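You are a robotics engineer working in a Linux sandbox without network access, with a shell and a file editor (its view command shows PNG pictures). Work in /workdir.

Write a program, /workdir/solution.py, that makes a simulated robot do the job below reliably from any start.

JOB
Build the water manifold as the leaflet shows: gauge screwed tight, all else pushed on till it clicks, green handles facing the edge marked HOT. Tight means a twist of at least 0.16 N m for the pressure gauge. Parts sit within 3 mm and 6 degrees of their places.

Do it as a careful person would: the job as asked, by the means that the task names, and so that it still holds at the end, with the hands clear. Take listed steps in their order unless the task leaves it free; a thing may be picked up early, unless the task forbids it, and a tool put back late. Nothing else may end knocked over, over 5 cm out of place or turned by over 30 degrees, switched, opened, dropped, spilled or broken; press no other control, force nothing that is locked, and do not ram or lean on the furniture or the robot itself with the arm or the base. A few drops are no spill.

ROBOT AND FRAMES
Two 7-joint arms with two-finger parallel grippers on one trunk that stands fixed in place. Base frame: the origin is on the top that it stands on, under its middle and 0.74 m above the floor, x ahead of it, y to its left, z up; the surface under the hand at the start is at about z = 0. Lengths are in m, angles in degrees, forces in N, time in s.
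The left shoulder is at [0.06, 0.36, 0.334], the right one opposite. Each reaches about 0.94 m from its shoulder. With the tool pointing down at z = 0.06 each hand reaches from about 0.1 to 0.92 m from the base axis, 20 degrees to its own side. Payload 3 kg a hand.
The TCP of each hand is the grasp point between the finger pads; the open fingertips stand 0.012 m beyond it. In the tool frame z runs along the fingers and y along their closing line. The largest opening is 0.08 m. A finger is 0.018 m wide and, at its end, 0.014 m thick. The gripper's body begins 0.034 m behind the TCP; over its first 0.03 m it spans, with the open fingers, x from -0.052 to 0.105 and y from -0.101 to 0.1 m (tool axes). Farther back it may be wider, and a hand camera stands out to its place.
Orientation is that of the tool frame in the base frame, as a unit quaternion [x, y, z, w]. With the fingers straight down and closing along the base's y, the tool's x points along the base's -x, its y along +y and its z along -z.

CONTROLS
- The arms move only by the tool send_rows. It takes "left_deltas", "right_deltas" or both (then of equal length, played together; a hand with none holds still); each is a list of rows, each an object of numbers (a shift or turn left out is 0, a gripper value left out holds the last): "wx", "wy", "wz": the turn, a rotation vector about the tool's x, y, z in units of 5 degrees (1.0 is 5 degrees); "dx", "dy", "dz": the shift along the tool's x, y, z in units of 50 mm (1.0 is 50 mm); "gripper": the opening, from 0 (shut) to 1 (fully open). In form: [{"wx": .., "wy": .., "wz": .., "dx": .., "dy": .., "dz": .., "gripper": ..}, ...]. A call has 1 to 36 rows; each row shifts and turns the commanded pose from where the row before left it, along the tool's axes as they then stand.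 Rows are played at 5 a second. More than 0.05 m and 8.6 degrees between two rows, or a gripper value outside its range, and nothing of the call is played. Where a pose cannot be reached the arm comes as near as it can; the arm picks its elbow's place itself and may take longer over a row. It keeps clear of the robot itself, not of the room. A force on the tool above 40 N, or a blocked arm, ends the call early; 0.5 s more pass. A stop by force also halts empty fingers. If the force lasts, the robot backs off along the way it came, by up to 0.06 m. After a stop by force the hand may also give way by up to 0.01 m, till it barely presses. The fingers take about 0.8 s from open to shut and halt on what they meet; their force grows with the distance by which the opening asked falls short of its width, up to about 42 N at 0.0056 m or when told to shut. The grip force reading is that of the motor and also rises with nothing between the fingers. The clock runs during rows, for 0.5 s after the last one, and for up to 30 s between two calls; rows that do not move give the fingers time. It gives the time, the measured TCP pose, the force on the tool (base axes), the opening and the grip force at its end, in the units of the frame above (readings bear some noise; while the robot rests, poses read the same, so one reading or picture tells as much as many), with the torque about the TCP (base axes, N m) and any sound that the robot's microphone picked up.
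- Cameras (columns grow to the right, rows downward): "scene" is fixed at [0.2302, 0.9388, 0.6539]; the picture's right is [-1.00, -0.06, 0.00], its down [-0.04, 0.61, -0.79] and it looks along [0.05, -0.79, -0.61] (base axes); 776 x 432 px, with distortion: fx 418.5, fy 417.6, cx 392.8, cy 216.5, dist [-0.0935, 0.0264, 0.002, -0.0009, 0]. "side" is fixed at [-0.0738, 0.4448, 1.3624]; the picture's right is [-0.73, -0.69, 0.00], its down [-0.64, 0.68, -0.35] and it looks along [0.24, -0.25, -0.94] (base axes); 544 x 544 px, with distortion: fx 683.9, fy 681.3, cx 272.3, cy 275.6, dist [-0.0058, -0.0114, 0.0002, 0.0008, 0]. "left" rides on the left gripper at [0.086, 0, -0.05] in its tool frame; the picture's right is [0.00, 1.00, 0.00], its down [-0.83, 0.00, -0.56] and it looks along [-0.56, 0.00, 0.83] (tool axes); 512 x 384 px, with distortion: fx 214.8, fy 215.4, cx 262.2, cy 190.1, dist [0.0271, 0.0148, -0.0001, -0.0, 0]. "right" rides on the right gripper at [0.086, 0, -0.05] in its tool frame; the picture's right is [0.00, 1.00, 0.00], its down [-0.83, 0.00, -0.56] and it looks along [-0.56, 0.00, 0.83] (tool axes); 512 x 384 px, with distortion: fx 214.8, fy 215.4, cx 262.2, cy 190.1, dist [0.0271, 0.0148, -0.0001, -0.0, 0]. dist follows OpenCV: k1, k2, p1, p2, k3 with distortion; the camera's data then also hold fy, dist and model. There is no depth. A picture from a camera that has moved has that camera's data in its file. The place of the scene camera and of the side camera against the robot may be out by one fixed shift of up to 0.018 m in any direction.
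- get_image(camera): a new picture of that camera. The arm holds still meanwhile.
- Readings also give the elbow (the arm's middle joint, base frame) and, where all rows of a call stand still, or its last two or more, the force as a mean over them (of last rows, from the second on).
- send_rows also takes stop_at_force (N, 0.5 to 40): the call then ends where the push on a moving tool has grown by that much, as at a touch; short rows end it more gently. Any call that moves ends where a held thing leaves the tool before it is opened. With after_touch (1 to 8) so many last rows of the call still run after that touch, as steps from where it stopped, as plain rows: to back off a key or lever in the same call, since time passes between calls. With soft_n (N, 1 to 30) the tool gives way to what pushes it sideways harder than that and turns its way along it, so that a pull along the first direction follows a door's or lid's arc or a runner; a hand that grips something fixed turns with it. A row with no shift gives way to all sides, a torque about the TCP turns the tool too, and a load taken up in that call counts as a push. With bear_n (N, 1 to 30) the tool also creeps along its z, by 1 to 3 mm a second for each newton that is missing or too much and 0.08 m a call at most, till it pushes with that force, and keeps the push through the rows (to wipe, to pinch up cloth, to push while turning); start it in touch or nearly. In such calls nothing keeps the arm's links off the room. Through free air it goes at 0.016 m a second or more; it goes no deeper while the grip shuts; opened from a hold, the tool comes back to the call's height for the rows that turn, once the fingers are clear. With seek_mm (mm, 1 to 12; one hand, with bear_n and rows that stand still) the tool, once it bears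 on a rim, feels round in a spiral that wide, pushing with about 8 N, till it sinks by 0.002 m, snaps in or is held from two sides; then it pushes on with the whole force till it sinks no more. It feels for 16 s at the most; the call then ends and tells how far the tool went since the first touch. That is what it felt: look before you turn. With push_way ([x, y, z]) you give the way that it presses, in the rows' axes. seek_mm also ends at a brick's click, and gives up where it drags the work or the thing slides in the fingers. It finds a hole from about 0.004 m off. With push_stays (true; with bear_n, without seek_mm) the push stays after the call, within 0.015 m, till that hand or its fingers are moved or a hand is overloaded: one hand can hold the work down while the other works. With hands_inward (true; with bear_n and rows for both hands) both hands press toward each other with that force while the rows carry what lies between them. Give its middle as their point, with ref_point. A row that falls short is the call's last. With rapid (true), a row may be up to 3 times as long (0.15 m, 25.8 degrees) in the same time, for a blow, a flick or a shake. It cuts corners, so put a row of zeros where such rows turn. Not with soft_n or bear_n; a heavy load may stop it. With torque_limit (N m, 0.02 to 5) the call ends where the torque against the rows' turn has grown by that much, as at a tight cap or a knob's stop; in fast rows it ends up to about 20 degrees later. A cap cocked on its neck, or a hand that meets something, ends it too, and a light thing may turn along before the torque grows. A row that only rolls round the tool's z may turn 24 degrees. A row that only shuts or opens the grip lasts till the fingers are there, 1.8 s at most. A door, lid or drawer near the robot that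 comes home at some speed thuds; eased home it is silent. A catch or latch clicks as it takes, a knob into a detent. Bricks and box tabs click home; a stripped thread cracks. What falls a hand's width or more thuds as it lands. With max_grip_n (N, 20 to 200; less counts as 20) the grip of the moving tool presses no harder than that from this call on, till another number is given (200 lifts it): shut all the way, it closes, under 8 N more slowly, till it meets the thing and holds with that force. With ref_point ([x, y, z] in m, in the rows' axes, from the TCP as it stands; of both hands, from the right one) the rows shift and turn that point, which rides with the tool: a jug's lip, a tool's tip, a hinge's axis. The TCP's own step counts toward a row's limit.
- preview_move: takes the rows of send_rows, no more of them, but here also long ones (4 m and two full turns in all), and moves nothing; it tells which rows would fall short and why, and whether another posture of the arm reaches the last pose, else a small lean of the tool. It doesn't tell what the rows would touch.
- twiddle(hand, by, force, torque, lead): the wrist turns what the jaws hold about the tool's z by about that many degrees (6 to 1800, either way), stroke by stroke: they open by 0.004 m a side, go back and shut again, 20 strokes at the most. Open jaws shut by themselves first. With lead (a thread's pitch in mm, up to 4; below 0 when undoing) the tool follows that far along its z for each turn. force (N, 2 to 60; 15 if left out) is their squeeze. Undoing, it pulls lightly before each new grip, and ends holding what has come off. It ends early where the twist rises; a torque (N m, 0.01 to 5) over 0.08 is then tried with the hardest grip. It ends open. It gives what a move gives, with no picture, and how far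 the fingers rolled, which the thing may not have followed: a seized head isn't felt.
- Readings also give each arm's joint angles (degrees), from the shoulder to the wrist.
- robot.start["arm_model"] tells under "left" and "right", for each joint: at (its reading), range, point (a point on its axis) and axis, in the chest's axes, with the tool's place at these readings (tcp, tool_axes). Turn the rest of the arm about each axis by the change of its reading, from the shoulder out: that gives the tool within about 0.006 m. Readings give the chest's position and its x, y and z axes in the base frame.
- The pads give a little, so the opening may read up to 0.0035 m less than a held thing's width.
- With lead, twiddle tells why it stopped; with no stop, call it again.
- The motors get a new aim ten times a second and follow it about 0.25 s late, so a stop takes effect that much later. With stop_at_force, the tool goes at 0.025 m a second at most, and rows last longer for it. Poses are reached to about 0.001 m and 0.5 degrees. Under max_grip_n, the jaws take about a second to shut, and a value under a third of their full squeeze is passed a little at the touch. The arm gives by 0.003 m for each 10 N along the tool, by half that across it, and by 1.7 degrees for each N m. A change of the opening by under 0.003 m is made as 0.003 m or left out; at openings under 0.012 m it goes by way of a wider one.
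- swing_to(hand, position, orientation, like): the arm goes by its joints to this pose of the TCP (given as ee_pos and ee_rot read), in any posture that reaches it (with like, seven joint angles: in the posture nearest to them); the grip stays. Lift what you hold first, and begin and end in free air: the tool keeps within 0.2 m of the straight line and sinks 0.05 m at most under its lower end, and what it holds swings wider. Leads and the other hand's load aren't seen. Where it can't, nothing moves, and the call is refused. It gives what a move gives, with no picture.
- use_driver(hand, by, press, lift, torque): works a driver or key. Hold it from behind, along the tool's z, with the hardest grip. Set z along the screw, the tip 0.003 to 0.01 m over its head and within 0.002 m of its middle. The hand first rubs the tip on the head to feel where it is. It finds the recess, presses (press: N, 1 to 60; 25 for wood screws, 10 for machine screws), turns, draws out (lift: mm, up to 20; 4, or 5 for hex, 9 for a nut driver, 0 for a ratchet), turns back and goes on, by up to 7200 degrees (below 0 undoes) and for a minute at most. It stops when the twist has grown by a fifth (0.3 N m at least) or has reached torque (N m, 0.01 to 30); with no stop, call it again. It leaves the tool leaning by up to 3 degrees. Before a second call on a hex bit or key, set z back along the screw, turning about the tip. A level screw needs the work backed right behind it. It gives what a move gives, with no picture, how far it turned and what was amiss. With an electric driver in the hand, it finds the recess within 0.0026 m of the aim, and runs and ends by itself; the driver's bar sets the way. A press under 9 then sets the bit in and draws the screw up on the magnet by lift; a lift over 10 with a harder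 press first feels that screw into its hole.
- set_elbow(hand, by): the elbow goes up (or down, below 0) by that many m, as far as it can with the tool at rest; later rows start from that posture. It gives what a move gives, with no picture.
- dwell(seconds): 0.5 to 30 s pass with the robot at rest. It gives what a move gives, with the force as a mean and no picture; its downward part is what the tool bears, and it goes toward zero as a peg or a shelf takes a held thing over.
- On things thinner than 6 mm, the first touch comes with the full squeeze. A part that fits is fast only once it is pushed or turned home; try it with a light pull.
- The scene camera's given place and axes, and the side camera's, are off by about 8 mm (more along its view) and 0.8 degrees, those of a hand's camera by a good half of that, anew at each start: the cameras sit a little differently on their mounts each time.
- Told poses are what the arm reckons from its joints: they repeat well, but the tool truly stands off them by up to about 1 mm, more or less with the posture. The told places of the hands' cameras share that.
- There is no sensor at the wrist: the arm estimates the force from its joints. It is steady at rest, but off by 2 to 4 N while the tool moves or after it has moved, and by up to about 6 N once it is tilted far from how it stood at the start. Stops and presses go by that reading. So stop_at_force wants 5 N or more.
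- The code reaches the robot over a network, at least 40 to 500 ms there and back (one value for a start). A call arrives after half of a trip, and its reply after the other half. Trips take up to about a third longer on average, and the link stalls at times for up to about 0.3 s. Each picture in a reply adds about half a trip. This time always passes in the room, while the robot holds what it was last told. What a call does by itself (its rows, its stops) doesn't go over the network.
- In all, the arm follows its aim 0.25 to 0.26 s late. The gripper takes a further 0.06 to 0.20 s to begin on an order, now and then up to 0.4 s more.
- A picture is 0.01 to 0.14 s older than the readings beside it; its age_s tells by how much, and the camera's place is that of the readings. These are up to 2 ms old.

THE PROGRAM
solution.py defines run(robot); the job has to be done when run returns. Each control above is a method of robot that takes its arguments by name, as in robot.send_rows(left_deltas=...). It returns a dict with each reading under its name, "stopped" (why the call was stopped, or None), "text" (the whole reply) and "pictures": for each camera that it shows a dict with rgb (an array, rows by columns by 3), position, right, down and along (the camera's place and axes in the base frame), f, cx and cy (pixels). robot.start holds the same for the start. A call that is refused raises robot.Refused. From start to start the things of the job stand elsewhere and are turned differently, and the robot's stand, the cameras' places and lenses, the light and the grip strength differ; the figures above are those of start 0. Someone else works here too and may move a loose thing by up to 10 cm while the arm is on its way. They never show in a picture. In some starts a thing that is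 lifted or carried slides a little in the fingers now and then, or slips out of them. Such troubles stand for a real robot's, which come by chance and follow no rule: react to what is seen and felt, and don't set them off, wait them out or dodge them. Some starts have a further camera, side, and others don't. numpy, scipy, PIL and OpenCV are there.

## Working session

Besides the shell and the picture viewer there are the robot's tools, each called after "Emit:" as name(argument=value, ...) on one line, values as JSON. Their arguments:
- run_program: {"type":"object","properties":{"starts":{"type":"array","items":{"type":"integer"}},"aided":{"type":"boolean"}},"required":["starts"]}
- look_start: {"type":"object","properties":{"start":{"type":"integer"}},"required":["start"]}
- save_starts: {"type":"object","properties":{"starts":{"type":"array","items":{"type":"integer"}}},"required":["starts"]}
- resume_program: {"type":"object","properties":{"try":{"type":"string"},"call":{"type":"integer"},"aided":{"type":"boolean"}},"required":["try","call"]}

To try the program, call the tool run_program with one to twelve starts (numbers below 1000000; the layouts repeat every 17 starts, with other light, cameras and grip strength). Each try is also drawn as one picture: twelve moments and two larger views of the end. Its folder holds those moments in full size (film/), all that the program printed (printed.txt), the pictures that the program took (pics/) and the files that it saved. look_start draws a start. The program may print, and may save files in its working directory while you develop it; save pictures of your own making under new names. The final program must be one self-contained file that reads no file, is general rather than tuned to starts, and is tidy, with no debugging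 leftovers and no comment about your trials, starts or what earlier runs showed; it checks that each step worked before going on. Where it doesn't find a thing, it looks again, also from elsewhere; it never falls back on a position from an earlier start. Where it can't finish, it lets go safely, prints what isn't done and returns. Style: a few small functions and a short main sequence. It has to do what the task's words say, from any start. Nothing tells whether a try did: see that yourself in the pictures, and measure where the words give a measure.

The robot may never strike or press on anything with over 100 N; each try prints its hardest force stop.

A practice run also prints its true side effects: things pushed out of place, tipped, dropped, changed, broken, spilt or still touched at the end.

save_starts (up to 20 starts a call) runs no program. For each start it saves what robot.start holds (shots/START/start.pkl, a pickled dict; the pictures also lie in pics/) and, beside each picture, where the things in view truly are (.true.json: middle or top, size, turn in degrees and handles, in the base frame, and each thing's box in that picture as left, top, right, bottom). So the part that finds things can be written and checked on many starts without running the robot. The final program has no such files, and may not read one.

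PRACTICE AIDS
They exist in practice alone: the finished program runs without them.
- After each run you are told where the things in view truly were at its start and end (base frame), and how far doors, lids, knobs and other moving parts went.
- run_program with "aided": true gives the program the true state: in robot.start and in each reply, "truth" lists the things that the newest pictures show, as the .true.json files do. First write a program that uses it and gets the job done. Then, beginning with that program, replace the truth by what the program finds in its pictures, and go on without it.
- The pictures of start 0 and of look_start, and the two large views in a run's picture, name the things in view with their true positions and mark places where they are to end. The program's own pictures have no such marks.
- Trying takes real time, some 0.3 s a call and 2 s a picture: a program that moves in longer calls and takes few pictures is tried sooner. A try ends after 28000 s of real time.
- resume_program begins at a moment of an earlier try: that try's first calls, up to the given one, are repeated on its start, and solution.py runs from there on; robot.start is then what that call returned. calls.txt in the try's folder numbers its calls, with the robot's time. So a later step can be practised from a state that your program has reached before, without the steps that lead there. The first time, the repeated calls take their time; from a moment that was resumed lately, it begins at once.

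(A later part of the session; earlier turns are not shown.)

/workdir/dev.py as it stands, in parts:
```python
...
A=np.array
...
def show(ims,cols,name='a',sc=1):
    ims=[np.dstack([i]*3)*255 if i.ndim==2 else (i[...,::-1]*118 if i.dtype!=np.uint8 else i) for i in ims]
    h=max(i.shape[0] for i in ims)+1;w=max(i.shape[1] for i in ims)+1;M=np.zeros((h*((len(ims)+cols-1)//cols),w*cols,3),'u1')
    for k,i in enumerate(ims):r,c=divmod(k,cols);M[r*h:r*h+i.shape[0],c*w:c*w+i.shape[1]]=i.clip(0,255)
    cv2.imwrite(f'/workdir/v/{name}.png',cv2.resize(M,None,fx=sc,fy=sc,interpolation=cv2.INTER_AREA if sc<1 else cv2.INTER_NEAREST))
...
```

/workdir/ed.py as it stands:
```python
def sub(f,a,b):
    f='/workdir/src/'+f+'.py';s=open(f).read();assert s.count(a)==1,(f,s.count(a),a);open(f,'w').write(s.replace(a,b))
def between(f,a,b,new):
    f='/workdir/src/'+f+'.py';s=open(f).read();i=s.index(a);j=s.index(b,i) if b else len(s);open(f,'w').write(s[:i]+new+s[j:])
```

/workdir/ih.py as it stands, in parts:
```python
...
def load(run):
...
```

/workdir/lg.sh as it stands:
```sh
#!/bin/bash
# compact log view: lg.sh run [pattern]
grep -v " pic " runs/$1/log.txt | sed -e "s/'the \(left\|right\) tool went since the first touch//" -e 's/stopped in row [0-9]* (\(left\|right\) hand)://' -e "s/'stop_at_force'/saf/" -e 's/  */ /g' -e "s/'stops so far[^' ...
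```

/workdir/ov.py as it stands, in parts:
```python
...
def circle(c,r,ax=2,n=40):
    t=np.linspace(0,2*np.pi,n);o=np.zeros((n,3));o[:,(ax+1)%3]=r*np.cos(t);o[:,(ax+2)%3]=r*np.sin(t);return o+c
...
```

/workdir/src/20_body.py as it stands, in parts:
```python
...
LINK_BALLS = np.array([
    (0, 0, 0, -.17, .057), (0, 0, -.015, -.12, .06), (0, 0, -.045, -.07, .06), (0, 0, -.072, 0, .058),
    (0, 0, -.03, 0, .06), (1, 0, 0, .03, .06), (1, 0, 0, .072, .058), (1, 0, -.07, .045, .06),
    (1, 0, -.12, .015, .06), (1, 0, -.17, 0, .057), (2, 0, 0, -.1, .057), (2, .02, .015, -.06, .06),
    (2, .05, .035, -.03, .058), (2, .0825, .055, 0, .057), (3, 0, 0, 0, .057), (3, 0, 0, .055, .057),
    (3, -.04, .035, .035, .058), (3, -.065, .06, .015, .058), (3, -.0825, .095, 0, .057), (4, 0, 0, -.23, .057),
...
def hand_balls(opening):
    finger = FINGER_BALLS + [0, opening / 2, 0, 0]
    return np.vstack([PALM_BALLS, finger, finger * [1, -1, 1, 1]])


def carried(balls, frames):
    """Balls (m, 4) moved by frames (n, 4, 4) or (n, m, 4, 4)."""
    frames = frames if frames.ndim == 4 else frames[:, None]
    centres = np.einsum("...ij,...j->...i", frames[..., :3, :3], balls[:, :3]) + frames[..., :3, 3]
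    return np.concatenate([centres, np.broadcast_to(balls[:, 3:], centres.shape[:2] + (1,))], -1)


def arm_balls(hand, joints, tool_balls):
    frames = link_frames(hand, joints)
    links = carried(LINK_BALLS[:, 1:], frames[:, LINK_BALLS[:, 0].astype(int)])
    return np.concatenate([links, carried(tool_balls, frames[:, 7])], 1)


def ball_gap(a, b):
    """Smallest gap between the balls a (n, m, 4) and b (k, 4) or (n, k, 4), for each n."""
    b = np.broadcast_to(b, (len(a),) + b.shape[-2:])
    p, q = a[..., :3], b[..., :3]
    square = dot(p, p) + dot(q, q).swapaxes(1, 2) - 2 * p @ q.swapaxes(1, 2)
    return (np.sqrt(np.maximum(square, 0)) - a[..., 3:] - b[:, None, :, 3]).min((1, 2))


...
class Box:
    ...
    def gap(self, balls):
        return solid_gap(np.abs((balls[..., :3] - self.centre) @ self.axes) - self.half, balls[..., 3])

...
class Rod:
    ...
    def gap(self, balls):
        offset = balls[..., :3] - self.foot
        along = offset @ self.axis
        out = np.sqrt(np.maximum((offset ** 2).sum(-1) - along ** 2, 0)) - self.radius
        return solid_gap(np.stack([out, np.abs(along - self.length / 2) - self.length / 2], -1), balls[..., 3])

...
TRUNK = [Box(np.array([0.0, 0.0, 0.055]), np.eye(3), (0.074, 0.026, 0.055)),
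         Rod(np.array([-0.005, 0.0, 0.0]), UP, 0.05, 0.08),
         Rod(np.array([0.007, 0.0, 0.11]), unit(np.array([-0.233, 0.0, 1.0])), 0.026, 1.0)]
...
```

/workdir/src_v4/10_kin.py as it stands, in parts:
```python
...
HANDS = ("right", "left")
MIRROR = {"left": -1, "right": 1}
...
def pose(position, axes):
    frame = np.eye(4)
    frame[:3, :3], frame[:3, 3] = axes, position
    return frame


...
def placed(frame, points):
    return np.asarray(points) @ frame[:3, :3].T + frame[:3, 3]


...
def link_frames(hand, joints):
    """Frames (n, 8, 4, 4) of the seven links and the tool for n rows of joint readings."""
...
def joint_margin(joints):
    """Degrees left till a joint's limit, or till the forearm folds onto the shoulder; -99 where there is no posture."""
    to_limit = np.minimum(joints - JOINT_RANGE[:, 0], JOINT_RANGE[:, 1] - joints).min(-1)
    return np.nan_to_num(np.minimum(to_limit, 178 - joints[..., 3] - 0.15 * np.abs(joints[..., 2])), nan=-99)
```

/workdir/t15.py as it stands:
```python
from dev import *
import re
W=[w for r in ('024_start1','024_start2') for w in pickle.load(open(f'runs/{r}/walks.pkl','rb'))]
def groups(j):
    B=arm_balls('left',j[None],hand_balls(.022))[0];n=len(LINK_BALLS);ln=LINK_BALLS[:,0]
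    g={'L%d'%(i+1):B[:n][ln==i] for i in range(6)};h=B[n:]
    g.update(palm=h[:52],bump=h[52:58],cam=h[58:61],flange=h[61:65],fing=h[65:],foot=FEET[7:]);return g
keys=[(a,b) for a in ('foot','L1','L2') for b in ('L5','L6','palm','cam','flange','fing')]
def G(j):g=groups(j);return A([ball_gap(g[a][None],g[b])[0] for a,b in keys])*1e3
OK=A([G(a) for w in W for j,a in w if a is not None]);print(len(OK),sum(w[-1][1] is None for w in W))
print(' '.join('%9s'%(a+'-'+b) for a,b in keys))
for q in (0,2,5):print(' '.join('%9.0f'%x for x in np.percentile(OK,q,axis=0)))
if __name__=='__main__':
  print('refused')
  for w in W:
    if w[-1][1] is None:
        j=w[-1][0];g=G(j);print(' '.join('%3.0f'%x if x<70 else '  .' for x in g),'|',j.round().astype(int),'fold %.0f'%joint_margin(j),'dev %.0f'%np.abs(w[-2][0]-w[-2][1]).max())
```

```bash
cd /workdir && for r in 025_start14 025_start15 025_start10; do echo == $r; ./lg.sh $r 'SLID|TROUBLE|stick|correct|pushed False|REF|followed|put down|cpu' 150 | uniq | head -50; done
```

```text
== 025_start14
## stick left arrestor
## followed [0.123 0.476 0. ] 0.505 | est [125.8 476.9 0. ] 90.0 true end stop [126. 477. 15.] -66.0 0
## load arrestor SLID TRUE [-0.9 1.1 -0.9] tilt 30
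## followed [0.155 0.485 0. ] 0.477 | est [154.8 484.6 0. ] 90.0 true end stop [155. 485. 15.] -64.0 0
## put down [ 0.3 -0.193 0. ] 0.03
## followed [ 0.3 -0.193 0. ] 0.439 | est [ 298.7 -194.8 0. ] 90.0 true arrestor [ 300. -195. 53.] -99.0 0
## load valve SLID TRUE [-0.9 0.1 -0.2] -2 tilt 0
## load valve SLID TRUE [ 1.3 -0.6 0.1] 4 tilt 1
## correct right valve on hot port 2
## correct right valve on hot port 4
## load valve SLID TRUE [-0.3 -1.4 0.2] 5 tilt 1
## correct right valve on hot port 5
## load arrestor SLID TRUE [ -0.3 -0.6 -10.7] tilt 2
cpu 158
== 025_start15
## stick right arrestor
## TROUBLE the end stop is not where it was 
## put down [ 0.235 -0.194 0. ] 0.177
## TROUBLE the arrestor does not go into its rack 
## put down [ 0.165 -0.149 0. ] 0.177
## followed [ 0.165 -0.149 0. ] 0.345 | est [ 167.5 -144.9 0. ] 90.0 true arrestor [ 166. -146. 53.] -129.0 0
## stick left arrestor
## followed [0.159 0.41 0. ] 0.516 | est [156. 410.8 0. ] 90.0 true end stop [156. 410. 15.] -85.0 0
## load arrestor SLID TRUE [ 3.3 0.5 -1. ] tilt 20
## TROUBLE there is no room for the hand with the arrestor 
## put down [0.276 0.441 0. ] 0.03
## followed [0.276 0.441 0. ] 0.403 | est [277.5 441.9 0. ] 90.0 true arrestor [278. 442. 53.] -103.0 0
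## stick left arrestor
## TROUBLE the end stop is not where it was 
## put down [ 0.3 -0.194 0. ] 0.0
## followed [ 0.3 -0.194 0. ] 0.482 | est [ 299.4 -195.2 0. ] 90.0 true arrestor [ 300. -196. 53.] -71.0 0
## stick left arrestor
## load arrestor SLID TRUE [ 2.5 0.7 -0.4] tilt 10
## TROUBLE the end stop is not where it was 
## put down [ 0.3 -0.194 0. ] 0.076
## followed [ 0.3 -0.194 0. ] 0.454 | est [ 302.7 -197.1 0. ] 90.0 true arrestor [ 301. -195. 53.] -45.0 0
## stick left arrestor
## followed [0.15 0.45 0. ] 0.512 | est [150.2 450.8 0. ] 90.0 true end stop [151. 450. 15.] -84.0 0
## followed [0.129 0.472 0. ] 0.471 | est [129.3 473.8 0. ] 90.0 true end stop [131. 474. 15.] -92.0 0
## followed [0.158 0.482 0. ] 0.516 | est [159.4 479.8 0. ] 90.0 true end stop [160. 480. 15.] -92.0 0
## put down [0.156 0.571 0. ] 0.064
## followed [0.156 0.571 0. ] 0.311 | est [156.1 572. 0. ] 90.0 true arrestor [155. 570. 53.] -63.0 0
## load valve SLID TRUE [-1. -0.2 0.1] 2 tilt 1
cpu 642
== 025_start10
## stick left arrestor
## load arrestor SLID TRUE [ 0.9 -0.4 0.2] tilt 29
## followed [0.169 0.469 0. ] 0.472 | est [166.7 470. 0. ] 90.0 true end stop [166. 470. 15.] -110.0 0
## put down [ 0.301 -0.194 0. ] 0.111
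## followed [ 0.301 -0.194 0. ] 0.472 | est [ 297.8 -194.1 0. ] 90.0 true arrestor [ 299. -195. 53.] -99.0 0
209 swing_to REFUSED it found no way there; nothing moved
## REF left [-16.0, -55.0, 85.0, 157.0, 62.0, 41.0, 17.0] [-15.0, -62.0, 95.0, 157.0, 77.0, 48.0, 19.0]
211 swing_to REFUSED it found no way there; nothing moved
## REF left [-15.0, -56.0, 90.0, 158.0, 68.0, 42.0, 18.0] [-15.0, -62.0, 95.0, 157.0, 77.0, 48.0, 19.0]
212 swing_to REFUSED it found no way there; nothing moved
## REF left [-15.0, -56.0, 90.0, 158.0, 68.0, 42.0, 18.0] [-15.0, -59.0, 93.0, 157.0, 73.0, 45.0, 19.0]
215 swing_to REFUSED it found no way there; nothing moved
## REF left [-11.0, -61.0, 86.0, 158.0, 68.0, 50.0, 22.0] [-15.0, -62.0, 95.0, 157.0, 77.0, 48.0, 19.0]
217 swing_to REFUSED it found no way there; nothing moved
## REF left [-13.0, -58.0, 90.0, 158.0, 71.0, 46.0, 21.0] [-15.0, -62.0, 95.0, 157.0, 77.0, 48.0, 19.0]
218 swing_to REFUSED it found no way there; nothing moved
## REF left [-13.0, -58.0, 90.0, 158.0, 71.0, 46.0, 21.0] [-14.0, -60.0, 93.0, 157.0, 74.0, 47.0, 20.0]
219 swing_to REFUSED it found no way there; nothing moved
## REF left [-13.0, -58.0, 90.0, 158.0, 71.0, 46.0, 21.0] [-12.0, -68.0, 90.0, 157.0, 77.0, 55.0, 19.0]
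220 swing_to REFUSED it found no way there; nothing moved
## REF left [-13.0, -58.0, 90.0, 158.0, 71.0, 46.0, 21.0] [-13.0, -63.0, 90.0, 158.0, 74.0, 51.0, 20.0]
222 swing_to REFUSED it found no way there; nothing moved
## REF left [-13.0, -58.0, 90.0, 158.0, 71.0, 46.0, 21.0] [-13.0, -63.0, 90.0, 158.0, 74.0, 51.0, 20.0]
238 swing_to REFUSED it found no way there; nothing moved
## REF left [-20.0, -63.0, 84.0, 148.0, 81.0, 51.0, 15.0] [-17.0, -61.0, 90.0, 152.0, 79.0, 48.0, 17.0]
241 swing_to REFUSED it found no way there; nothing moved
## REF left [-17.0, -58.0, 90.0, 153.0, 77.0, 46.0, 17.0] [-15.0, -62.0, 95.0, 157.0, 77.0, 48.0, 19.0]
242 swing_to REFUSED it found no way there; nothing moved
## REF left [-17.0, -58.0, 90.0, 153.0, 77.0, 46.0, 17.0] [-16.0, -60.0, 93.0, 155.0, 77.0, 47.0, 18.0]
244 swing_to REFUSED it found no way there; nothing moved
## REF left [-16.0, -56.0, 91.0, 154.0, 75.0, 44.0, 18.0] [-16.0, -60.0, 93.0, 155.0, 77.0, 47.0, 18.0]
## TROUBLE the robot refuses the left arm's way 
## put down [ 0.215 -0.06 0. ] 0.042
## followed [ 0.215 -0.06 0. ] 0.491 | est [216.5 -59.4 0. ] 90.0 true end stop [216. -60. 15.] -91.0 0
## correct right valve on hot port 4
cpu 153
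```

```bash
cd /workdir && cat > t9.py <<'E'
from t15 import *
for j in ([-16,-55,85,157,62,41,17],[-13,-58,90,158,71,46,21],[-15,-62,95,157,77,48,19],[-20,-63,84,148,81,51,15],[-17,-61,90,152,79,48,17],[-16,-56,91,154,75,44,18]):
    j=A(j,float);F=link_frames('left',j)[0];B=arm_balls('left',j[None],hand_balls(.026))
    print(' '.join('%9.0f'%x for x in G(j)));print('    tcp',F[7,:3,3],'elbow',F[3,:3,3],'wrist',F[5,:3,3],'trunk',[round(s.gap(B[:,10:])[0],3) for s in TRUNK])
E
python t9.py | cut -c1-200; ./lg.sh 025_start15 '' 150 | grep -vE "TREE|OFF|frames|found|odd" | sed -n '/## stick/,/## stick left/p' | head -60
```

```text
611 43
  foot-L5   foot-L6 foot-palm  foot-cam foot-flange foot-fing     L1-L5     L1-L6   L1-palm    L1-cam L1-flange   L1-fing     L2-L5     L2-L6   L2-palm    L2-cam L2-flange   L2-fing
      167       142        46        48        81        48        42        12        26        16        15        53        14        19        68        38        25       119
      188       171        71        78       115        59        85        57        60        42        58        64        32        54        93        45        69       127
      196       186        81        91       134        67       100        80        76        61        89        72        51        65       101        54        92       134
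      233       276       263       278       285       313        56       133       184       222       178       262       104       232       269       314       268       346
    tcp [0.314 0.052 0.187] elbow [-0.162  0.211  0.521] wrist [0.164 0.07  0.353] trunk [np.float64(0.153), np.float64(0.197), np.float64(0.032)]
      207       259       229       269       253       286        43       127       172       227       165       250       100       227       256       320       255       339
    tcp [0.272 0.046 0.151] elbow [-0.183  0.219  0.501] wrist [0.136 0.067 0.329] trunk [np.float64(0.104), np.float64(0.148), np.float64(0.027)]
      195       252       224       266       245       283        45       133       177       233       170       255       101       233       263       328       260       347
    tcp [0.268 0.044 0.13 ] elbow [-0.191  0.208  0.476] wrist [0.132 0.061 0.308] trunk [np.float64(0.089), np.float64(0.132), np.float64(0.017)]
      265       332       318       360       331       379        91       183       223       280       217       308       124       274       317       378       313       402
    tcp [ 0.311 -0.033  0.218] elbow [-0.173  0.188  0.485] wrist [0.168 0.023 0.383] trunk [np.float64(0.176), np.float64(0.219), np.float64(-0.001)]
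      231       294       274       317       290       334        70       161       203       262       196       289       114       259       294       357       290       379
    tcp [ 0.283 -0.006  0.169] elbow [-0.18   0.2    0.487] wrist [0.145 0.035 0.342] trunk [np.float64(0.123), np.float64(0.165), np.float64(0.004)]
      221       280       258       300       276       318        61       150       195       253       187       278       109       249       283       346       280       367
    tcp [0.276 0.009 0.157] elbow [-0.17   0.208  0.51 ] wrist [0.141 0.045 0.333] trunk [np.float64(0.111), np.float64(0.153), np.float64(0.014)]
## stick right arrestor
133 send r g0.47 t351 [ 481.2 -360.2 428.1] F [-1.7 0.7 -0.1] w 0.0384 0.0 
## hover arrestor 0.431 [ 0.235 -0.194 0. ] | est [ 235.5 -194.6 0. ] 90.0 true arrestor [ 235. -195. 53.] -98.0 0
138 send r t359 [ 235. -194.5 142. ] F [-1.8 3.3 -0.5] w 0.0384 0.0 
139 send r {saf: 12} t362 [ 235.4 -194.5 87.3] F [-1.3 2.3 -0.1] w 0.0384 0.0 
140 send r g0.00 t363 [ 235.4 -194.6 87.3] F [-1.1 2.6 -0.2] w 0.0215 31.4 
141 send r {saf: 12} t366 [ 235.4 -195. 142.5] F [-1. 2.1 -1.5] w 0.0215 30.8 
## shift arrestor -1.5 -0.0 0.345 0.338
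## shift arrestor 0.0 0.5 0.346 0.337
## load arrestor TRUE [-0.3 -0.4 0.2] tilt 30
152 send r {saf: 12} t381 [189.6 283.3 85.5] F [-2.4 0.3 0.8] w 0.0215 31.0 
153 send r {saf: 12} t384 [189.7 318.5 85.8] F [-2.8 -0.8 -0.9] w 0.0215 30.8 
154 send r t384 [189.5 314.6 85.7] F [-3.5 -0.3 -0.3] w 0.0215 31.4 
155 send r {saf: 24} t387 [190.3 314.6 136.6] F [-1.4 -0.6 -1.3] w 0.0215 30.9 
## TROUBLE the end stop is not where it was 
## shift arrestor 1.0 0.0 0.374 0.367
## shift arrestor 0.0 -0.5 0.378 0.377
## load arrestor TRUE [ 0.1 0.1 -0.5] tilt 1
## put down [ 0.235 -0.194 0. ] 0.177
169 send r {saf: 12} t402 [ 234.9 -194.1 117.5] F [-2.5 2.8 -2.1] w 0.0215 31.1 
170 send r {saf: 6} t404 [ 235.5 -193.4 107. ] F [-1.7 2.7 0.3] w 0.0215 31.2 [' FORCE']
171 send r {'bear_n': 8, 'seek_mm': 4} t421 [ 236.8 -193.9 105.6] F [-1.5 3.5 2. ] w 0.0215 30.8 [: [0.0017, -0.0001, -0.0011]']
## TROUBLE the arrestor does not go into its rack 
172 send r {saf: 24} t424 [ 236.6 -194.2 154.1] F [-2.4 2.6 -1.2] w 0.0213 31.1 
## shift arrestor -0.5 -0.0 0.358 0.353
## shift arrestor 0.0 -2.0 0.389 0.349
## load arrestor TRUE [0.7 1.2 0.9] tilt 2
## put down [ 0.165 -0.149 0. ] 0.177
177 send r {saf: 12} t430 [ 165. -149.8 97.3] F [-3.5 3.5 -1.6] w 0.0213 31.0 
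178 send r {saf: 6} t432 [ 165.1 -148.6 86.5] F [-2.6 2.9 -0.3] w 0.0213 30.9 [' FORCE']
179 send r g0.47 t433 [ 165.1 -148.7 86.5] F [-2.6 2.8 -0.6] w 0.0384 0.0 
180 send r {saf: 24} t437 [ 164.6 -149.2 156.9] F [-3.4 1.4 0.2] w 0.0384 0.1 
## followed [ 0.165 -0.149 0. ] 0.345 | est [ 167.5 -144.9 0. ] 90.0 true arrestor [ 166. -146. 53.] -129.0 0
## rough end stop 0.175 [ 0.242 -0.193 0.01 ] 104.659
## rough end stop 0.17 [ 0.243 -0.192 0.011] 110.933
## rough end stop 0.169 [ 0.235 -0.195 0.011] 90.485
## rough end stop 0.162 [ 0.218 -0.195 0.01 ] 82.383
## rough end stop 0.129 [ 0.233 -0.189 0.034] 119.016
## rough end stop 0.3 [0.379 0.12 0.074] 104.114
## rough end stop 0.266 [0.377 0.119 0.076] 79.702
## rough end stop 0.221 [ 0.215 -0.19 0.008] 97.009
## rough end stop 0.214 [ 0.215 -0.203 0.008] 99.257
## rough end stop 0.172 [0.334 0.067 0.029] 119.687
## rough end stop 0.161 [ 0.301 -0.168 0.033] 77.34
## rough end stop 0.46 [0.165 0.381 0.013] 0.0
## stick left arrestor
## stick left arrestor
296 send l g0.47 t764 [264.9 436.7 173. ] F [ 0.9 -0.4 -0.3] w 0.0384 0.1 
## hover arrestor 0.43 [ 0.3 -0.194 0. ] | est [ 299.9 -197.5 0. ] 90.0 true arrestor [ 300. -195. 53.] -98.0 0
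302 send l t774 [ 299.5 -197.3 142.4] F [-1.4 1.3 -0.3] w 0.0384 0.1 
303 send l {saf: 12} t777 [ 300.2 -197.4 86.5] F [-2.7 1. -0.7] w 0.0384 0.1 
304 send l g0.00 t778 [ 300.2 -197.5 86.7] F [-2.8 1. -0.4] w 0.0215 31.1 
305 send l {saf: 12} t781 [ 300.1 -196.8 141.7] F [-1.2 0.1 -1.4] w 0.0213 31.3 
## shift arrestor 0.0 0.0 0.56 0.56
## shift arrestor 0.0 -1.0 0.567 0.559
## load arrestor TRUE [-1.4 -1.7 0.5] tilt 17
319 send l {saf: 12} t804 [185.3 397.6 90.2] F [ 0.1 -1.1 -2.8] w 0.0213 31.2 
320 send l {saf: 12} t807 [168.7 428. 90.3] F [ 1.3 -1.1 -2.2] w 0.0213 30.8 
321 send l t808 [170.5 424.9 90.9] F [ 1.3 -0.3 -2.2] w 0.0213 30.9 
322 send l {saf: 24} t810 [170.6 424.6 140.9] F [ 2.7 0. -3.1] w 0.0213 30.6 
```

```bash
cd /workdir && cat > t9.py <<'E'
from t15 import *
OKj=A([a for w in W for j,a in w if a is not None]+[[-16,-55,85,157,62,41,17],[-13,-58,90,158,71,46,21],[-14,-54,94,158,71,41,21],[13,68,-83,159,51,116,-41],[13,47,-87,161,42,100,-29]],float)
NO=A([w[-1][0] for w in W if w[-1][1] is None]+[[-15,-62,95,157,77,48,19],[-14,-58,94,158,74,45,20],[-13,-63,90,158,74,51,20],[14,75,-82,159,52,120,-45],[12,54,-86,162,46,104,-33],[47,79,-81,160,46,113,-57],[45,59,-84,162,40,100,-45]],float)
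def hull(B,n=4):
    i,j=np.triu_indices(B.shape[1],1);return np.concatenate([B]+[B[:,i]*t+B[:,j]*(1-t) for t in (.25,.5,.75)],1)
ln=LINK_BALLS[:,0];n=len(ln)
def gg(J):
    B=arm_balls('left',J,hand_balls(.022));g=[hull(B[:,:n][:,ln==i]) for i in range(6)]
    return np.c_[ball_gap(g[0],g[4]),ball_gap(g[1],g[4]),ball_gap(g[0],g[5]),ball_gap(g[1],g[5]),ball_gap(g[0],B[:,n:]),ball_gap(g[1],B[:,n:]),joint_margin(J)/1e3]*1e3
a,b=gg(OKj),gg(NO);print('L1-fore L2-fore L1-L6 L2-L6 L1-hand L2-hand');print(np.percentile(a,[0,1,2,5,10],axis=0).round());print(a[-5:].round());print(np.c_[b,NO].round().astype(int))
E
python t9.py | tail -64
```

```text
      167       142        46        48        81        48        42        12        26        16        15        53        14        19        68        38        25       119
      188       171        71        78       115        59        85        57        60        42        58        64        32        54        93        45        69       127
      196       186        81        91       134        67       100        80        76        61        89        72        51        65       101        54        92       134
L1-fore L2-fore L1-L6 L2-L6 L1-hand L2-hand
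[[ 38.   9.  12.  19.  13.  25. -12.]
 [ 56.  20.  37.  43.  26.  39.  -8.]
 [ 63.  30.  57.  55.  34.  41.  -6.]
 [ 81.  48.  81.  65.  47.  49.  -4.]
 [100.  60. 102.  76.  60.  58.  -2.]]
[[ 56. 104. 133. 229. 178. 268.   8.]
 [ 42.  99. 127. 224. 165. 255.   6.]
 [ 42.  99. 128. 224. 168. 258.   6.]
 [149.  52. 200. 122.  65.  42.   7.]
 [148.  52. 200. 110.  66.  39.   4.]]
[[ 149   73  155   78   69   91   -4  -22  -87 -104  166  -56   95   79]
 [ 158   64  154   66   44   52   -4  -17  -63  -93  168  -53   93   47]
 [ 167   70  168   74   89   98   -2   -2  -74  -90  166  -64  108 -145]
 [ 159   63  152   64   69   74   -4   10  -38  -90  168  -55   83   19]
 [ 166   73  175   78   68   35   -1    8  -96  -89  165  -64  122   47]
 [ 170   77  171   83   85   89   -1  -43  -75  -96  165  -61   90   63]
 [ 126   71   87   15   32   21    4   -3  -10  -46  167  159  -26 -185]
 [  49   75   52  148   39  146   -6  152   63   87  171  -38   80 -117]
 [ 161   65  161   67   60   37   -3    1  -68  -87  168  -58  105   35]
 [ 163   78  172   85   96  112   -1  -39  -90  -98  164  -60  104 -109]
 [ 155   78  168   85   62   57   -2  -35  -96 -101  165  -56  111   75]
 [ 146   52  145   52   56   74   -5  150  -57  -82  171  -54  100 -153]
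 [ 171   74  168   78   76   74   -1   12  -59  -93  165  -64  101   27]
 [  79   80   12   79   18   85    3 -125  -11   40  169 -160  -22  -13]
 [ 175   77  179   84   83   49    0   14  -81  -89  164  -64  118   35]
 [ 156   61  104   21   54   31    0   18  -13  -99  163  159  -25   47]
 [  79   92   17  111   21  112    0  -26  -12   97  164 -160  -28  -33]
 [ 176   79  183   87   74   34    1  -20  -82  -88  164  -59  116   43]
 [  71   84   72  168   34  101   -1  137   81   79  167  -48   97   71]
 [ 176   80  181   87   87   63    1  -16  -81  -91  164  -67  115   35]
 [ 153   61  154   62   49   48   -4  -13  -76  -93  168  -53   98   59]
 [  93   94   93  191  105  209    3  159   73   83  163  -67   96 -133]
 [ 177   82  180   91   85   79    1   -9  -80  -96  163  -70  115   35]
 [ 169   76  179   82   69   35    0  -32  -94  -89  165  -59  115   59]
 [ 171   77  177   82   70   43    0  -23  -88  -91  165  -64  119   43]
 [ 150   55  149   55   73   79   -5  153  -70  -84  170  -58  103 -145]
 [ 111   71   75   16   47   18    4  -35  -18  -34  169  159  -29   27]
 [ 173   76  176   81   95   72    0   -9  -70  -88  165  -67  106   27]
 [ 144   50  186   95   63   31    1   24   43  -90  164   33   90  -33]
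 [ 170   80  176   88   75  109    0   -8  -88  -97  164  -70  125 -141]
 [ 142   50  142   50   55   53   -6  -42  -78  -91  171  -49   95   67]
 [ 144   53  146   54   67   61   -6  -58  -79  -92  170  -48   93   71]
 [ 156   62  159   66   58   32   -2  151  -49  -81  168  -43   89   31]
 [ 166   76  176   81   67   50   -1   -9  -96  -92  165  -66  117   55]
 [ 156   61  158   61   60   35   -3  -21  -81  -84  169  -60  105   47]
 [ 167   73  171   77   76   89   -1  -13  -81  -92  166  -62  115 -137]
 [ 153   78  165   85   82  107   -2  -53  -95 -103  165  -59  104 -101]
 [ 167   70  171   74   65   34   -1   -4  -71  -83  166  -60  115   27]
 [  80   89   81  179   71  162   -1  140   92   91  165  -58  108 -113]
 [  94   95   94  193  104  204    3  160   84   86  163  -70  106 -133]
 [ 147   63  156   64   48   41   -4   -5  -94  -95  168  -55  111   71]
 [ 164   76  164   82   49   61   -2  -20  -74 -100  165  -56  100   55]
 [ 172   77  175   82   73   68   -1    1  -78  -93  165  -66  106   43]
 [  44  101  133  229  170  260    7  -15  -62   95  157   77   48   19]
 [  40   99  128  224  166  255    6  -14  -58   94  158   74   45   20]
 [  41   99  127  224  163  252    6  -13  -63   90  158   74   51   20]
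 [ 148   51  196  122   59   38    7   14   75  -82  159   52  120  -45]
 [ 139   42  193  105   58   36    3   12   54  -86  162   46  104  -33]
 [ 149   52  196  117   56   29    6   47   79  -81  160   46  113  -57]
 [ 145   49  191  105   57   31    3   45   59  -84  162   40  100  -45]]
```

```bash
cd /workdir && cat >> t9.py <<'E'
print('-----')
import dev,itertools
base=LINK_BALLS.copy()
for name,f in (('fore -y',lambda B:B.__setitem__((ln==4,2),-B[ln==4,2])),('fore x',lambda B:B.__setitem__((ln==4,slice(1,3)),B[ln==4][:,[2,1]])),('fore -x',lambda B:B.__setitem__((ln==4,slice(1,3)),B[ln==4][:,[2,1]]*[-1,1]))):
    LINK_BALLS[:]=base;f(LINK_BALLS);a,b=gg(OKj),gg(NO);print(name,np.percentile(a[:,:2].min(1),[0,1,2,5,10,20]).round(),b[:,:2].min(1).round().astype(int))
LINK_BALLS[:]=base
for J,n_ in ((OKj,'ok'),(NO,'no')):
    F=link_frames('left',J);d=norm(F[:,4,:3,3]-F[:,0,:3,3],axis=1)*1e3;print(n_,np.sort(d).round()[:60])
E
python t9.py | sed -n '/-----/,$p'
```

```text
-----
fore -y [ 4.  9. 14. 19. 27. 39.] [ 10   5   4   3   8  13  76   8   4  15  18  -2   7  78  13  78  60  21  13  13   2  18  15  17  12  -5  75   9  78  11  -4   1  21   9  -1   9  14  11  16  18   0  15   9 108 105 105  94  85  91
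  85]
fore x [-21. -11.  -8.   3.  16.  31.] [ 45  25  43  25  47  52  77  -6  28  54  50   7  49  80  53  82  87  50  23  60  22  66  67  46  52  15  75  53  24  64   6   9   9  52  24  45  54  36  44  70  27  47  55 101  94  93  72  48  61
  42]
fore -x [13. 29. 39. 56. 65. 76.] [ 70  61  67  60  70  73  14  51  62  75  75  50  70  11  74  18  14  76  68  75  58  83  78  73  73  51  16  71  80  75  48  52  63  71  57  69  74  67  75  83  59  73  72 108 104 105  94  85  91
  85]
ok [228. 229. 230. 231. 231. 231. 232. 232. 233. 234. 235. 238. 238. 239. 239. 240. 240. 241. 242. 242. 242. 242. 243. 243. 243. 243. 243. 244. 244. 244. 244. 245. 245. 245. 246. 246. 246. 247. 248.
 248. 249. 250. 250. 250. 250. 250. 250. 251. 251. 251. 252. 252. 252. 252. 253. 253. 253. 253. 254. 254.]
no [231. 232. 232. 235. 236. 240. 242. 243. 244. 245. 246. 246. 248. 249. 251. 252. 256. 257. 258. 260. 261. 261. 264. 264. 264. 264. 265. 265. 266. 266. 266. 266. 267. 267. 270. 270. 270. 271. 272.
 273. 274. 276. 277. 281. 281. 292. 297. 303. 303. 309.]
```

```bash
cd /workdir && cat > t16.py <<'E'
from dev import *
ims=[]
for s,cam in ((0,'side'),(0,'scene'),(3,'scene'),(6,'scene')):
    st=pickle.load(open(f'shots/{s}/start.pkl','rb'));d=st['pictures'][cam];im=cv2.resize(d['rgb'][...,::-1].copy(),None,fx=1.3,fy=1.3)
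    C=pose(d['position'],np.transpose([d['right'],d['down'],d['along']]))
    for h in HANDS:
        B=arm_balls(h,A(st[h+'_joint angles']),hand_balls(.08))[0][:len(LINK_BALLS)];L=placed(inverse(C),B[:,:3])
        u=cv2.projectPoints(L,np.zeros(3),np.zeros(3),A([[d['f'],0,d['cx']],[0,d.get('fy',d['f']),d['cy']],[0,0,1]]),A(d.get('dist',[0.]*5)))[0][:,0]*1.3
        for k,(p,z,r) in enumerate(zip(u,L[:,2],B[:,3])):
            if z>.05 and np.abs(p).max()<5000:cv2.circle(im,tuple(int(x) for x in p),int(1.3*d['f']*r/z),(0,0,255) if LINK_BALLS[k,0]==4 else (0,200,0),1,cv2.LINE_AA)
    ims.append(im)
show(ims,2)
E
python t16.py
```

```text
(no output)
```

View /workdir/v/a.png

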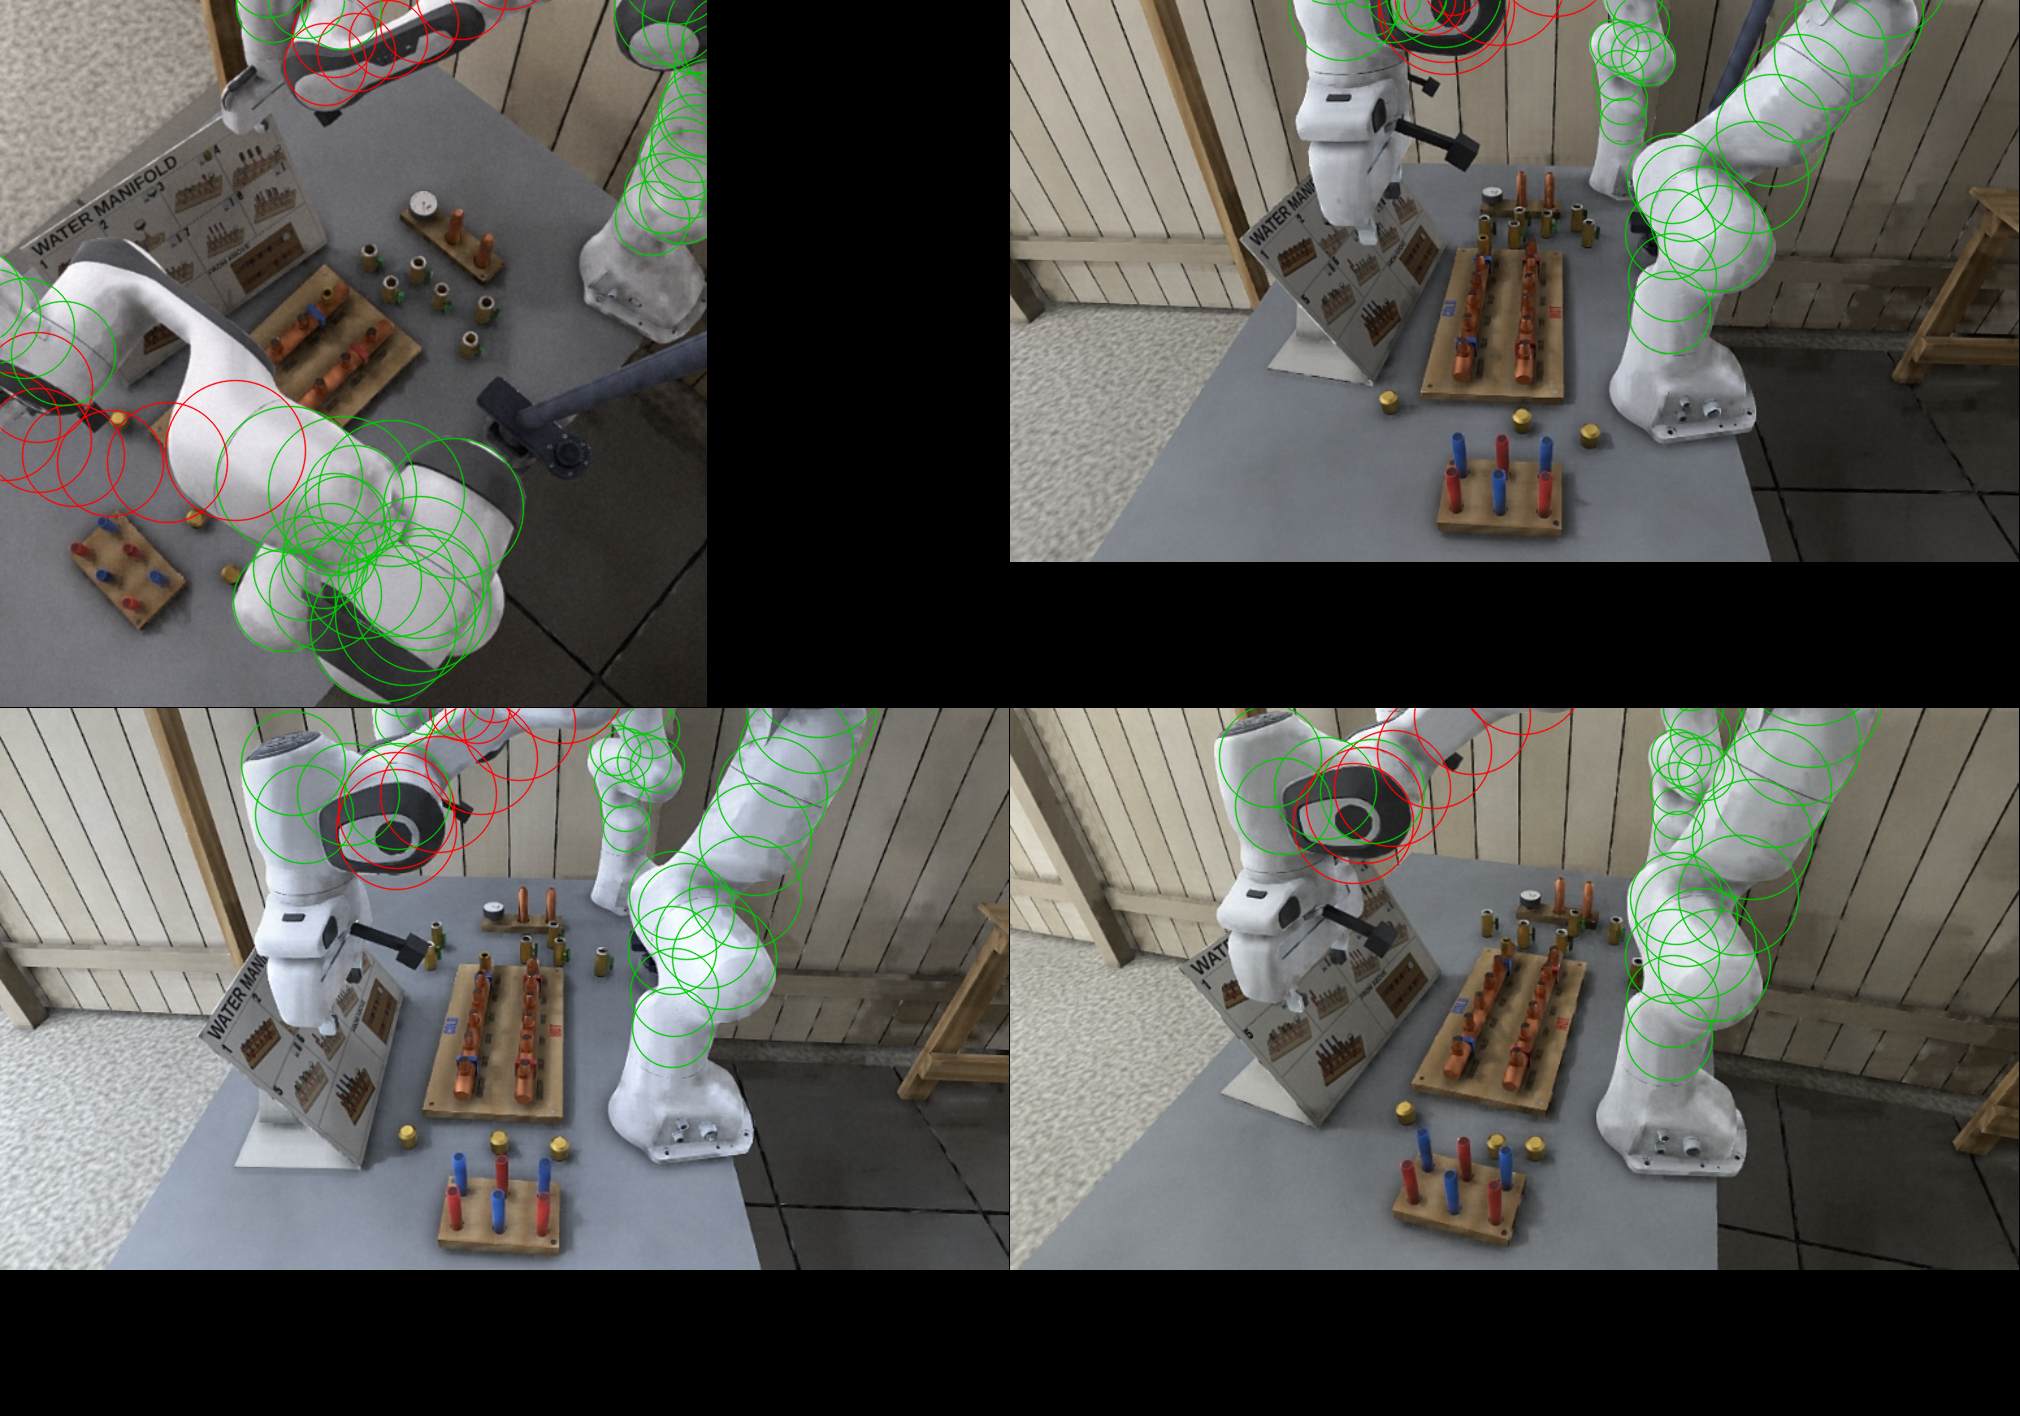

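```bash
cd /workdir && python - <<'E'
from ed import *
sub('20_body','''    frames = link_frames(hand, joints)
    links = carried(LINK_BALLS[:, 1:], frames[:, LINK_BALLS[:, 0].astype(int)])
    return np.concatenate([links, carried(tool_balls, frames[:, 7])], 1)
''','''    """The right arm's balls in each posture; the left arm is its mirror image."""
    frames = link_frames("right", joints)
    links = carried(LINK_BALLS[:, 1:], frames[:, LINK_BALLS[:, 0].astype(int)]) * [1, MIRROR[hand], 1, 1]
    return np.concatenate([links, carried(tool_balls, link_frames(hand, joints)[:, 7])], 1)
''')
E
python t16.py; cat > t9.py <<'E'
from t15 import *
OKj=A([a for w in W for j,a in w if a is not None]+[[-16,-55,85,157,62,41,17],[-13,-58,90,158,71,46,21],[-14,-54,94,158,71,41,21],[-20,-63,84,148,81,51,15],[-16,-56,91,154,75,44,18],[13,68,-83,159,51,116,-41],[13,47,-87,161,42,100,-29]],float)
NO=A([w[-1][0] for w in W if w[-1][1] is None]+[[-15,-62,95,157,77,48,19],[-14,-58,94,158,74,45,20],[-13,-63,90,158,74,51,20],[-17,-61,90,152,79,48,17],[14,75,-82,159,52,120,-45],[12,54,-86,162,46,104,-33],[47,79,-81,160,46,113,-57],[45,59,-84,162,40,100,-45]],float)
n=len(LINK_BALLS)
def gg(J):
    B=arm_balls('left',J,hand_balls(.022));u=B[:,:11]
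    return np.c_[ball_gap(B[:,20:26],u),ball_gap(B[:,26:n],u),ball_gap(B[:,n:n+58],u),ball_gap(B[:,n+58:n+61],u),ball_gap(B[:,n+61:],u),TRUNK[2].gap(B[:,5:]),joint_margin(J)/1e3]*1e3
a,b=gg(OKj),gg(NO);print('fore L6 palm cam rest mast fold');print(np.percentile(a,[0,1,2,5,10],axis=0).round());print(a[-7:].round());print(np.c_[b,NO].round().astype(int)[np.argsort(b[:,0])])
E
python t9.py | tail -66
```

```text
      188       170        71        78       115        59        17        54        57        22        58        64        38        58        99        62        63       137
      191       187        81        91       134        67        23        68        68        29        81        72        67        81       116        87       101       147
fore L6 palm cam rest mast fold
[[  7.  12.  32.   7.  15. -12. -12.]
 [ 11.  31.  45.  19.  35.  -2.  -8.]
 [ 17.  42.  48.  22.  43.   5.  -6.]
 [ 23.  60.  60.  29.  59.  33.  -4.]
 [ 30.  72.  69.  39.  72.  71.  -2.]]
[[135. 125. 184. 222. 178.  19.   8.]
 [133. 119. 172. 230. 165.   0.   6.]
 [133. 119. 176. 234. 168.  -2.   6.]
 [170. 174. 223. 280. 217.  -2.  17.]
 [148. 141. 195. 253. 187.  -7.  10.]
 [143. 115.  71.  25.  65. 219.   7.]
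 [128. 104.  76.  25.  66. 219.   4.]]
[[  -3   62   47  139   73   40   -5  153  -70  -84  170  -58  103 -145]
 [  -2   57   51   25   66  134   -6  -42  -78  -91  171  -49   95   67]
 [   0   59   38  128   56   46   -5  150  -57  -82  171  -54  100 -153]
 [   1   69   91    9   90  211   -3  -21  -81  -84  169  -60  105   47]
 [   3   71   58   12   61  224   -4   -5  -94  -95  168  -55  111   71]
 [   3   61   47   38   70   77   -6  -58  -79  -92  170  -48   93   71]
 [   5   70   75   12   71  219   -4  -13  -76  -93  168  -53   98   59]
 [   6   72   69   39   92  219   -4   10  -38  -90  168  -55   83   19]
 [   7   74   75    8   75  221   -3    1  -68  -87  168  -58  105   35]
 [   7   82   69  157   93  223   -2   -2  -74  -90  166  -64  108 -145]
 [   8   73   88    9   77  219   -4  -17  -63  -93  168  -53   93   47]
 [  10   86   76   43   96  219   -1   12  -59  -93  165  -64  101   27]
 [  10   86   88   13   93  219   -1    8  -96  -89  165  -64  122   47]
 [  11   89   91   52  103  223    0   -9  -70  -88  165  -67  106   27]
 [  11   89  103   21  104  221   -1   -9  -96  -92  165  -66  117   55]
 [  11   85   56  148   76  219   -1  -13  -81  -92  166  -62  115 -137]
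 [  12   91  112   34  111  221   -1    1  -78  -93  165  -66  106   43]
 [  12   57   56  156   71  191   -6  152   63   87  171  -38   80 -117]
 [  13   86   63   62   86  210   -4  -22  -87 -104  166  -56   95   79]
 [  13   81   51   27   75  223   -1   -4  -71  -83  166  -60  115   27]
 [  14   96   74  160   89  223    0   -8  -88  -97  164  -70  125 -141]
 [  14   90   86   18   89  205    0  -23  -88  -91  165  -64  119   43]
 [  15   79   59   62   59  136   -1  137   81   79  167  -48   97   71]
 [  16   92   78   30   95  218    0   14  -81  -89  164  -64  118   35]
 [  16   91  116   56  122  133   -1  -43  -75  -96  165  -61   90   63]
 [  16   95   91   40  104  216    1  -16  -81  -91  164  -67  115   35]
 [  17   93   74  164   91   98   -2  -53  -95 -103  165  -59  104 -101]
 [  17  100   93   48  108  222    1   -9  -80  -96  163  -70  115   35]
 [  17   90   92   18   78  215   -2  -20  -74 -100  165  -56  100   55]
 [  18   93   82  169   99  151   -1  -39  -90  -98  164  -60  104 -109]
 [  18   88   93  175  102  146   -1  140   92   91  165  -58  108 -113]
 [  19   90   94   16   97  175    0  -32  -94  -89  165  -59  115   59]
 [  20  102  120  212  132  217    3  160   84   86  163  -70  106 -133]
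 [  20  101  115  213  138  211    3  159   73   83  163  -67   96 -133]
 [  20   93   68   27   66  165   -2  -35  -96 -101  165  -56  111   75]
 [  23   94   84   16   86  213    1  -20  -82  -88  164  -59  116   43]
 [  24   72   83    5   72   50   -2  151  -49  -81  168  -43   89   31]
 [  65   17   44  128   23  115    0  -26  -12   97  164 -160  -28  -33]
 [  75   13   48  131   22  286    3 -125  -11   40  169 -160  -22  -13]
 [ 103   15   40   13   21  223    4   -3  -10  -46  167  159  -26 -185]
 [ 103   16   25  102   18  249    4  -35  -18  -34  169  159  -29   27]
 [ 108   22   45  115   31  219    0   18  -13  -99  163  159  -25   47]
 [ 109   90   80   12   63  219    1   24   43  -90  164   33   90  -33]
 [ 123   98   77    9   57  224    3   45   59  -84  162   40  100  -45]
 [ 124   98   68   17   58  219    3   12   54  -86  162   46  104  -33]
 [ 133  119  169  228  163   -5    6  -13  -63   90  158   74   51   20]
 [ 134  119  174  233  166   -6    6  -14  -58   94  158   74   45   20]
 [ 137  110   75    9   56  217    6   47   79  -81  160   46  113  -57]
 [ 138  124  179  238  170  -13    7  -15  -62   95  157   77   48   19]
 [ 143  115   69   19   59  218    7   14   75  -82  159   52  120  -45]
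 [ 156  152  203  262  196  -16   12  -17  -61   90  152   79   48   17]]
```

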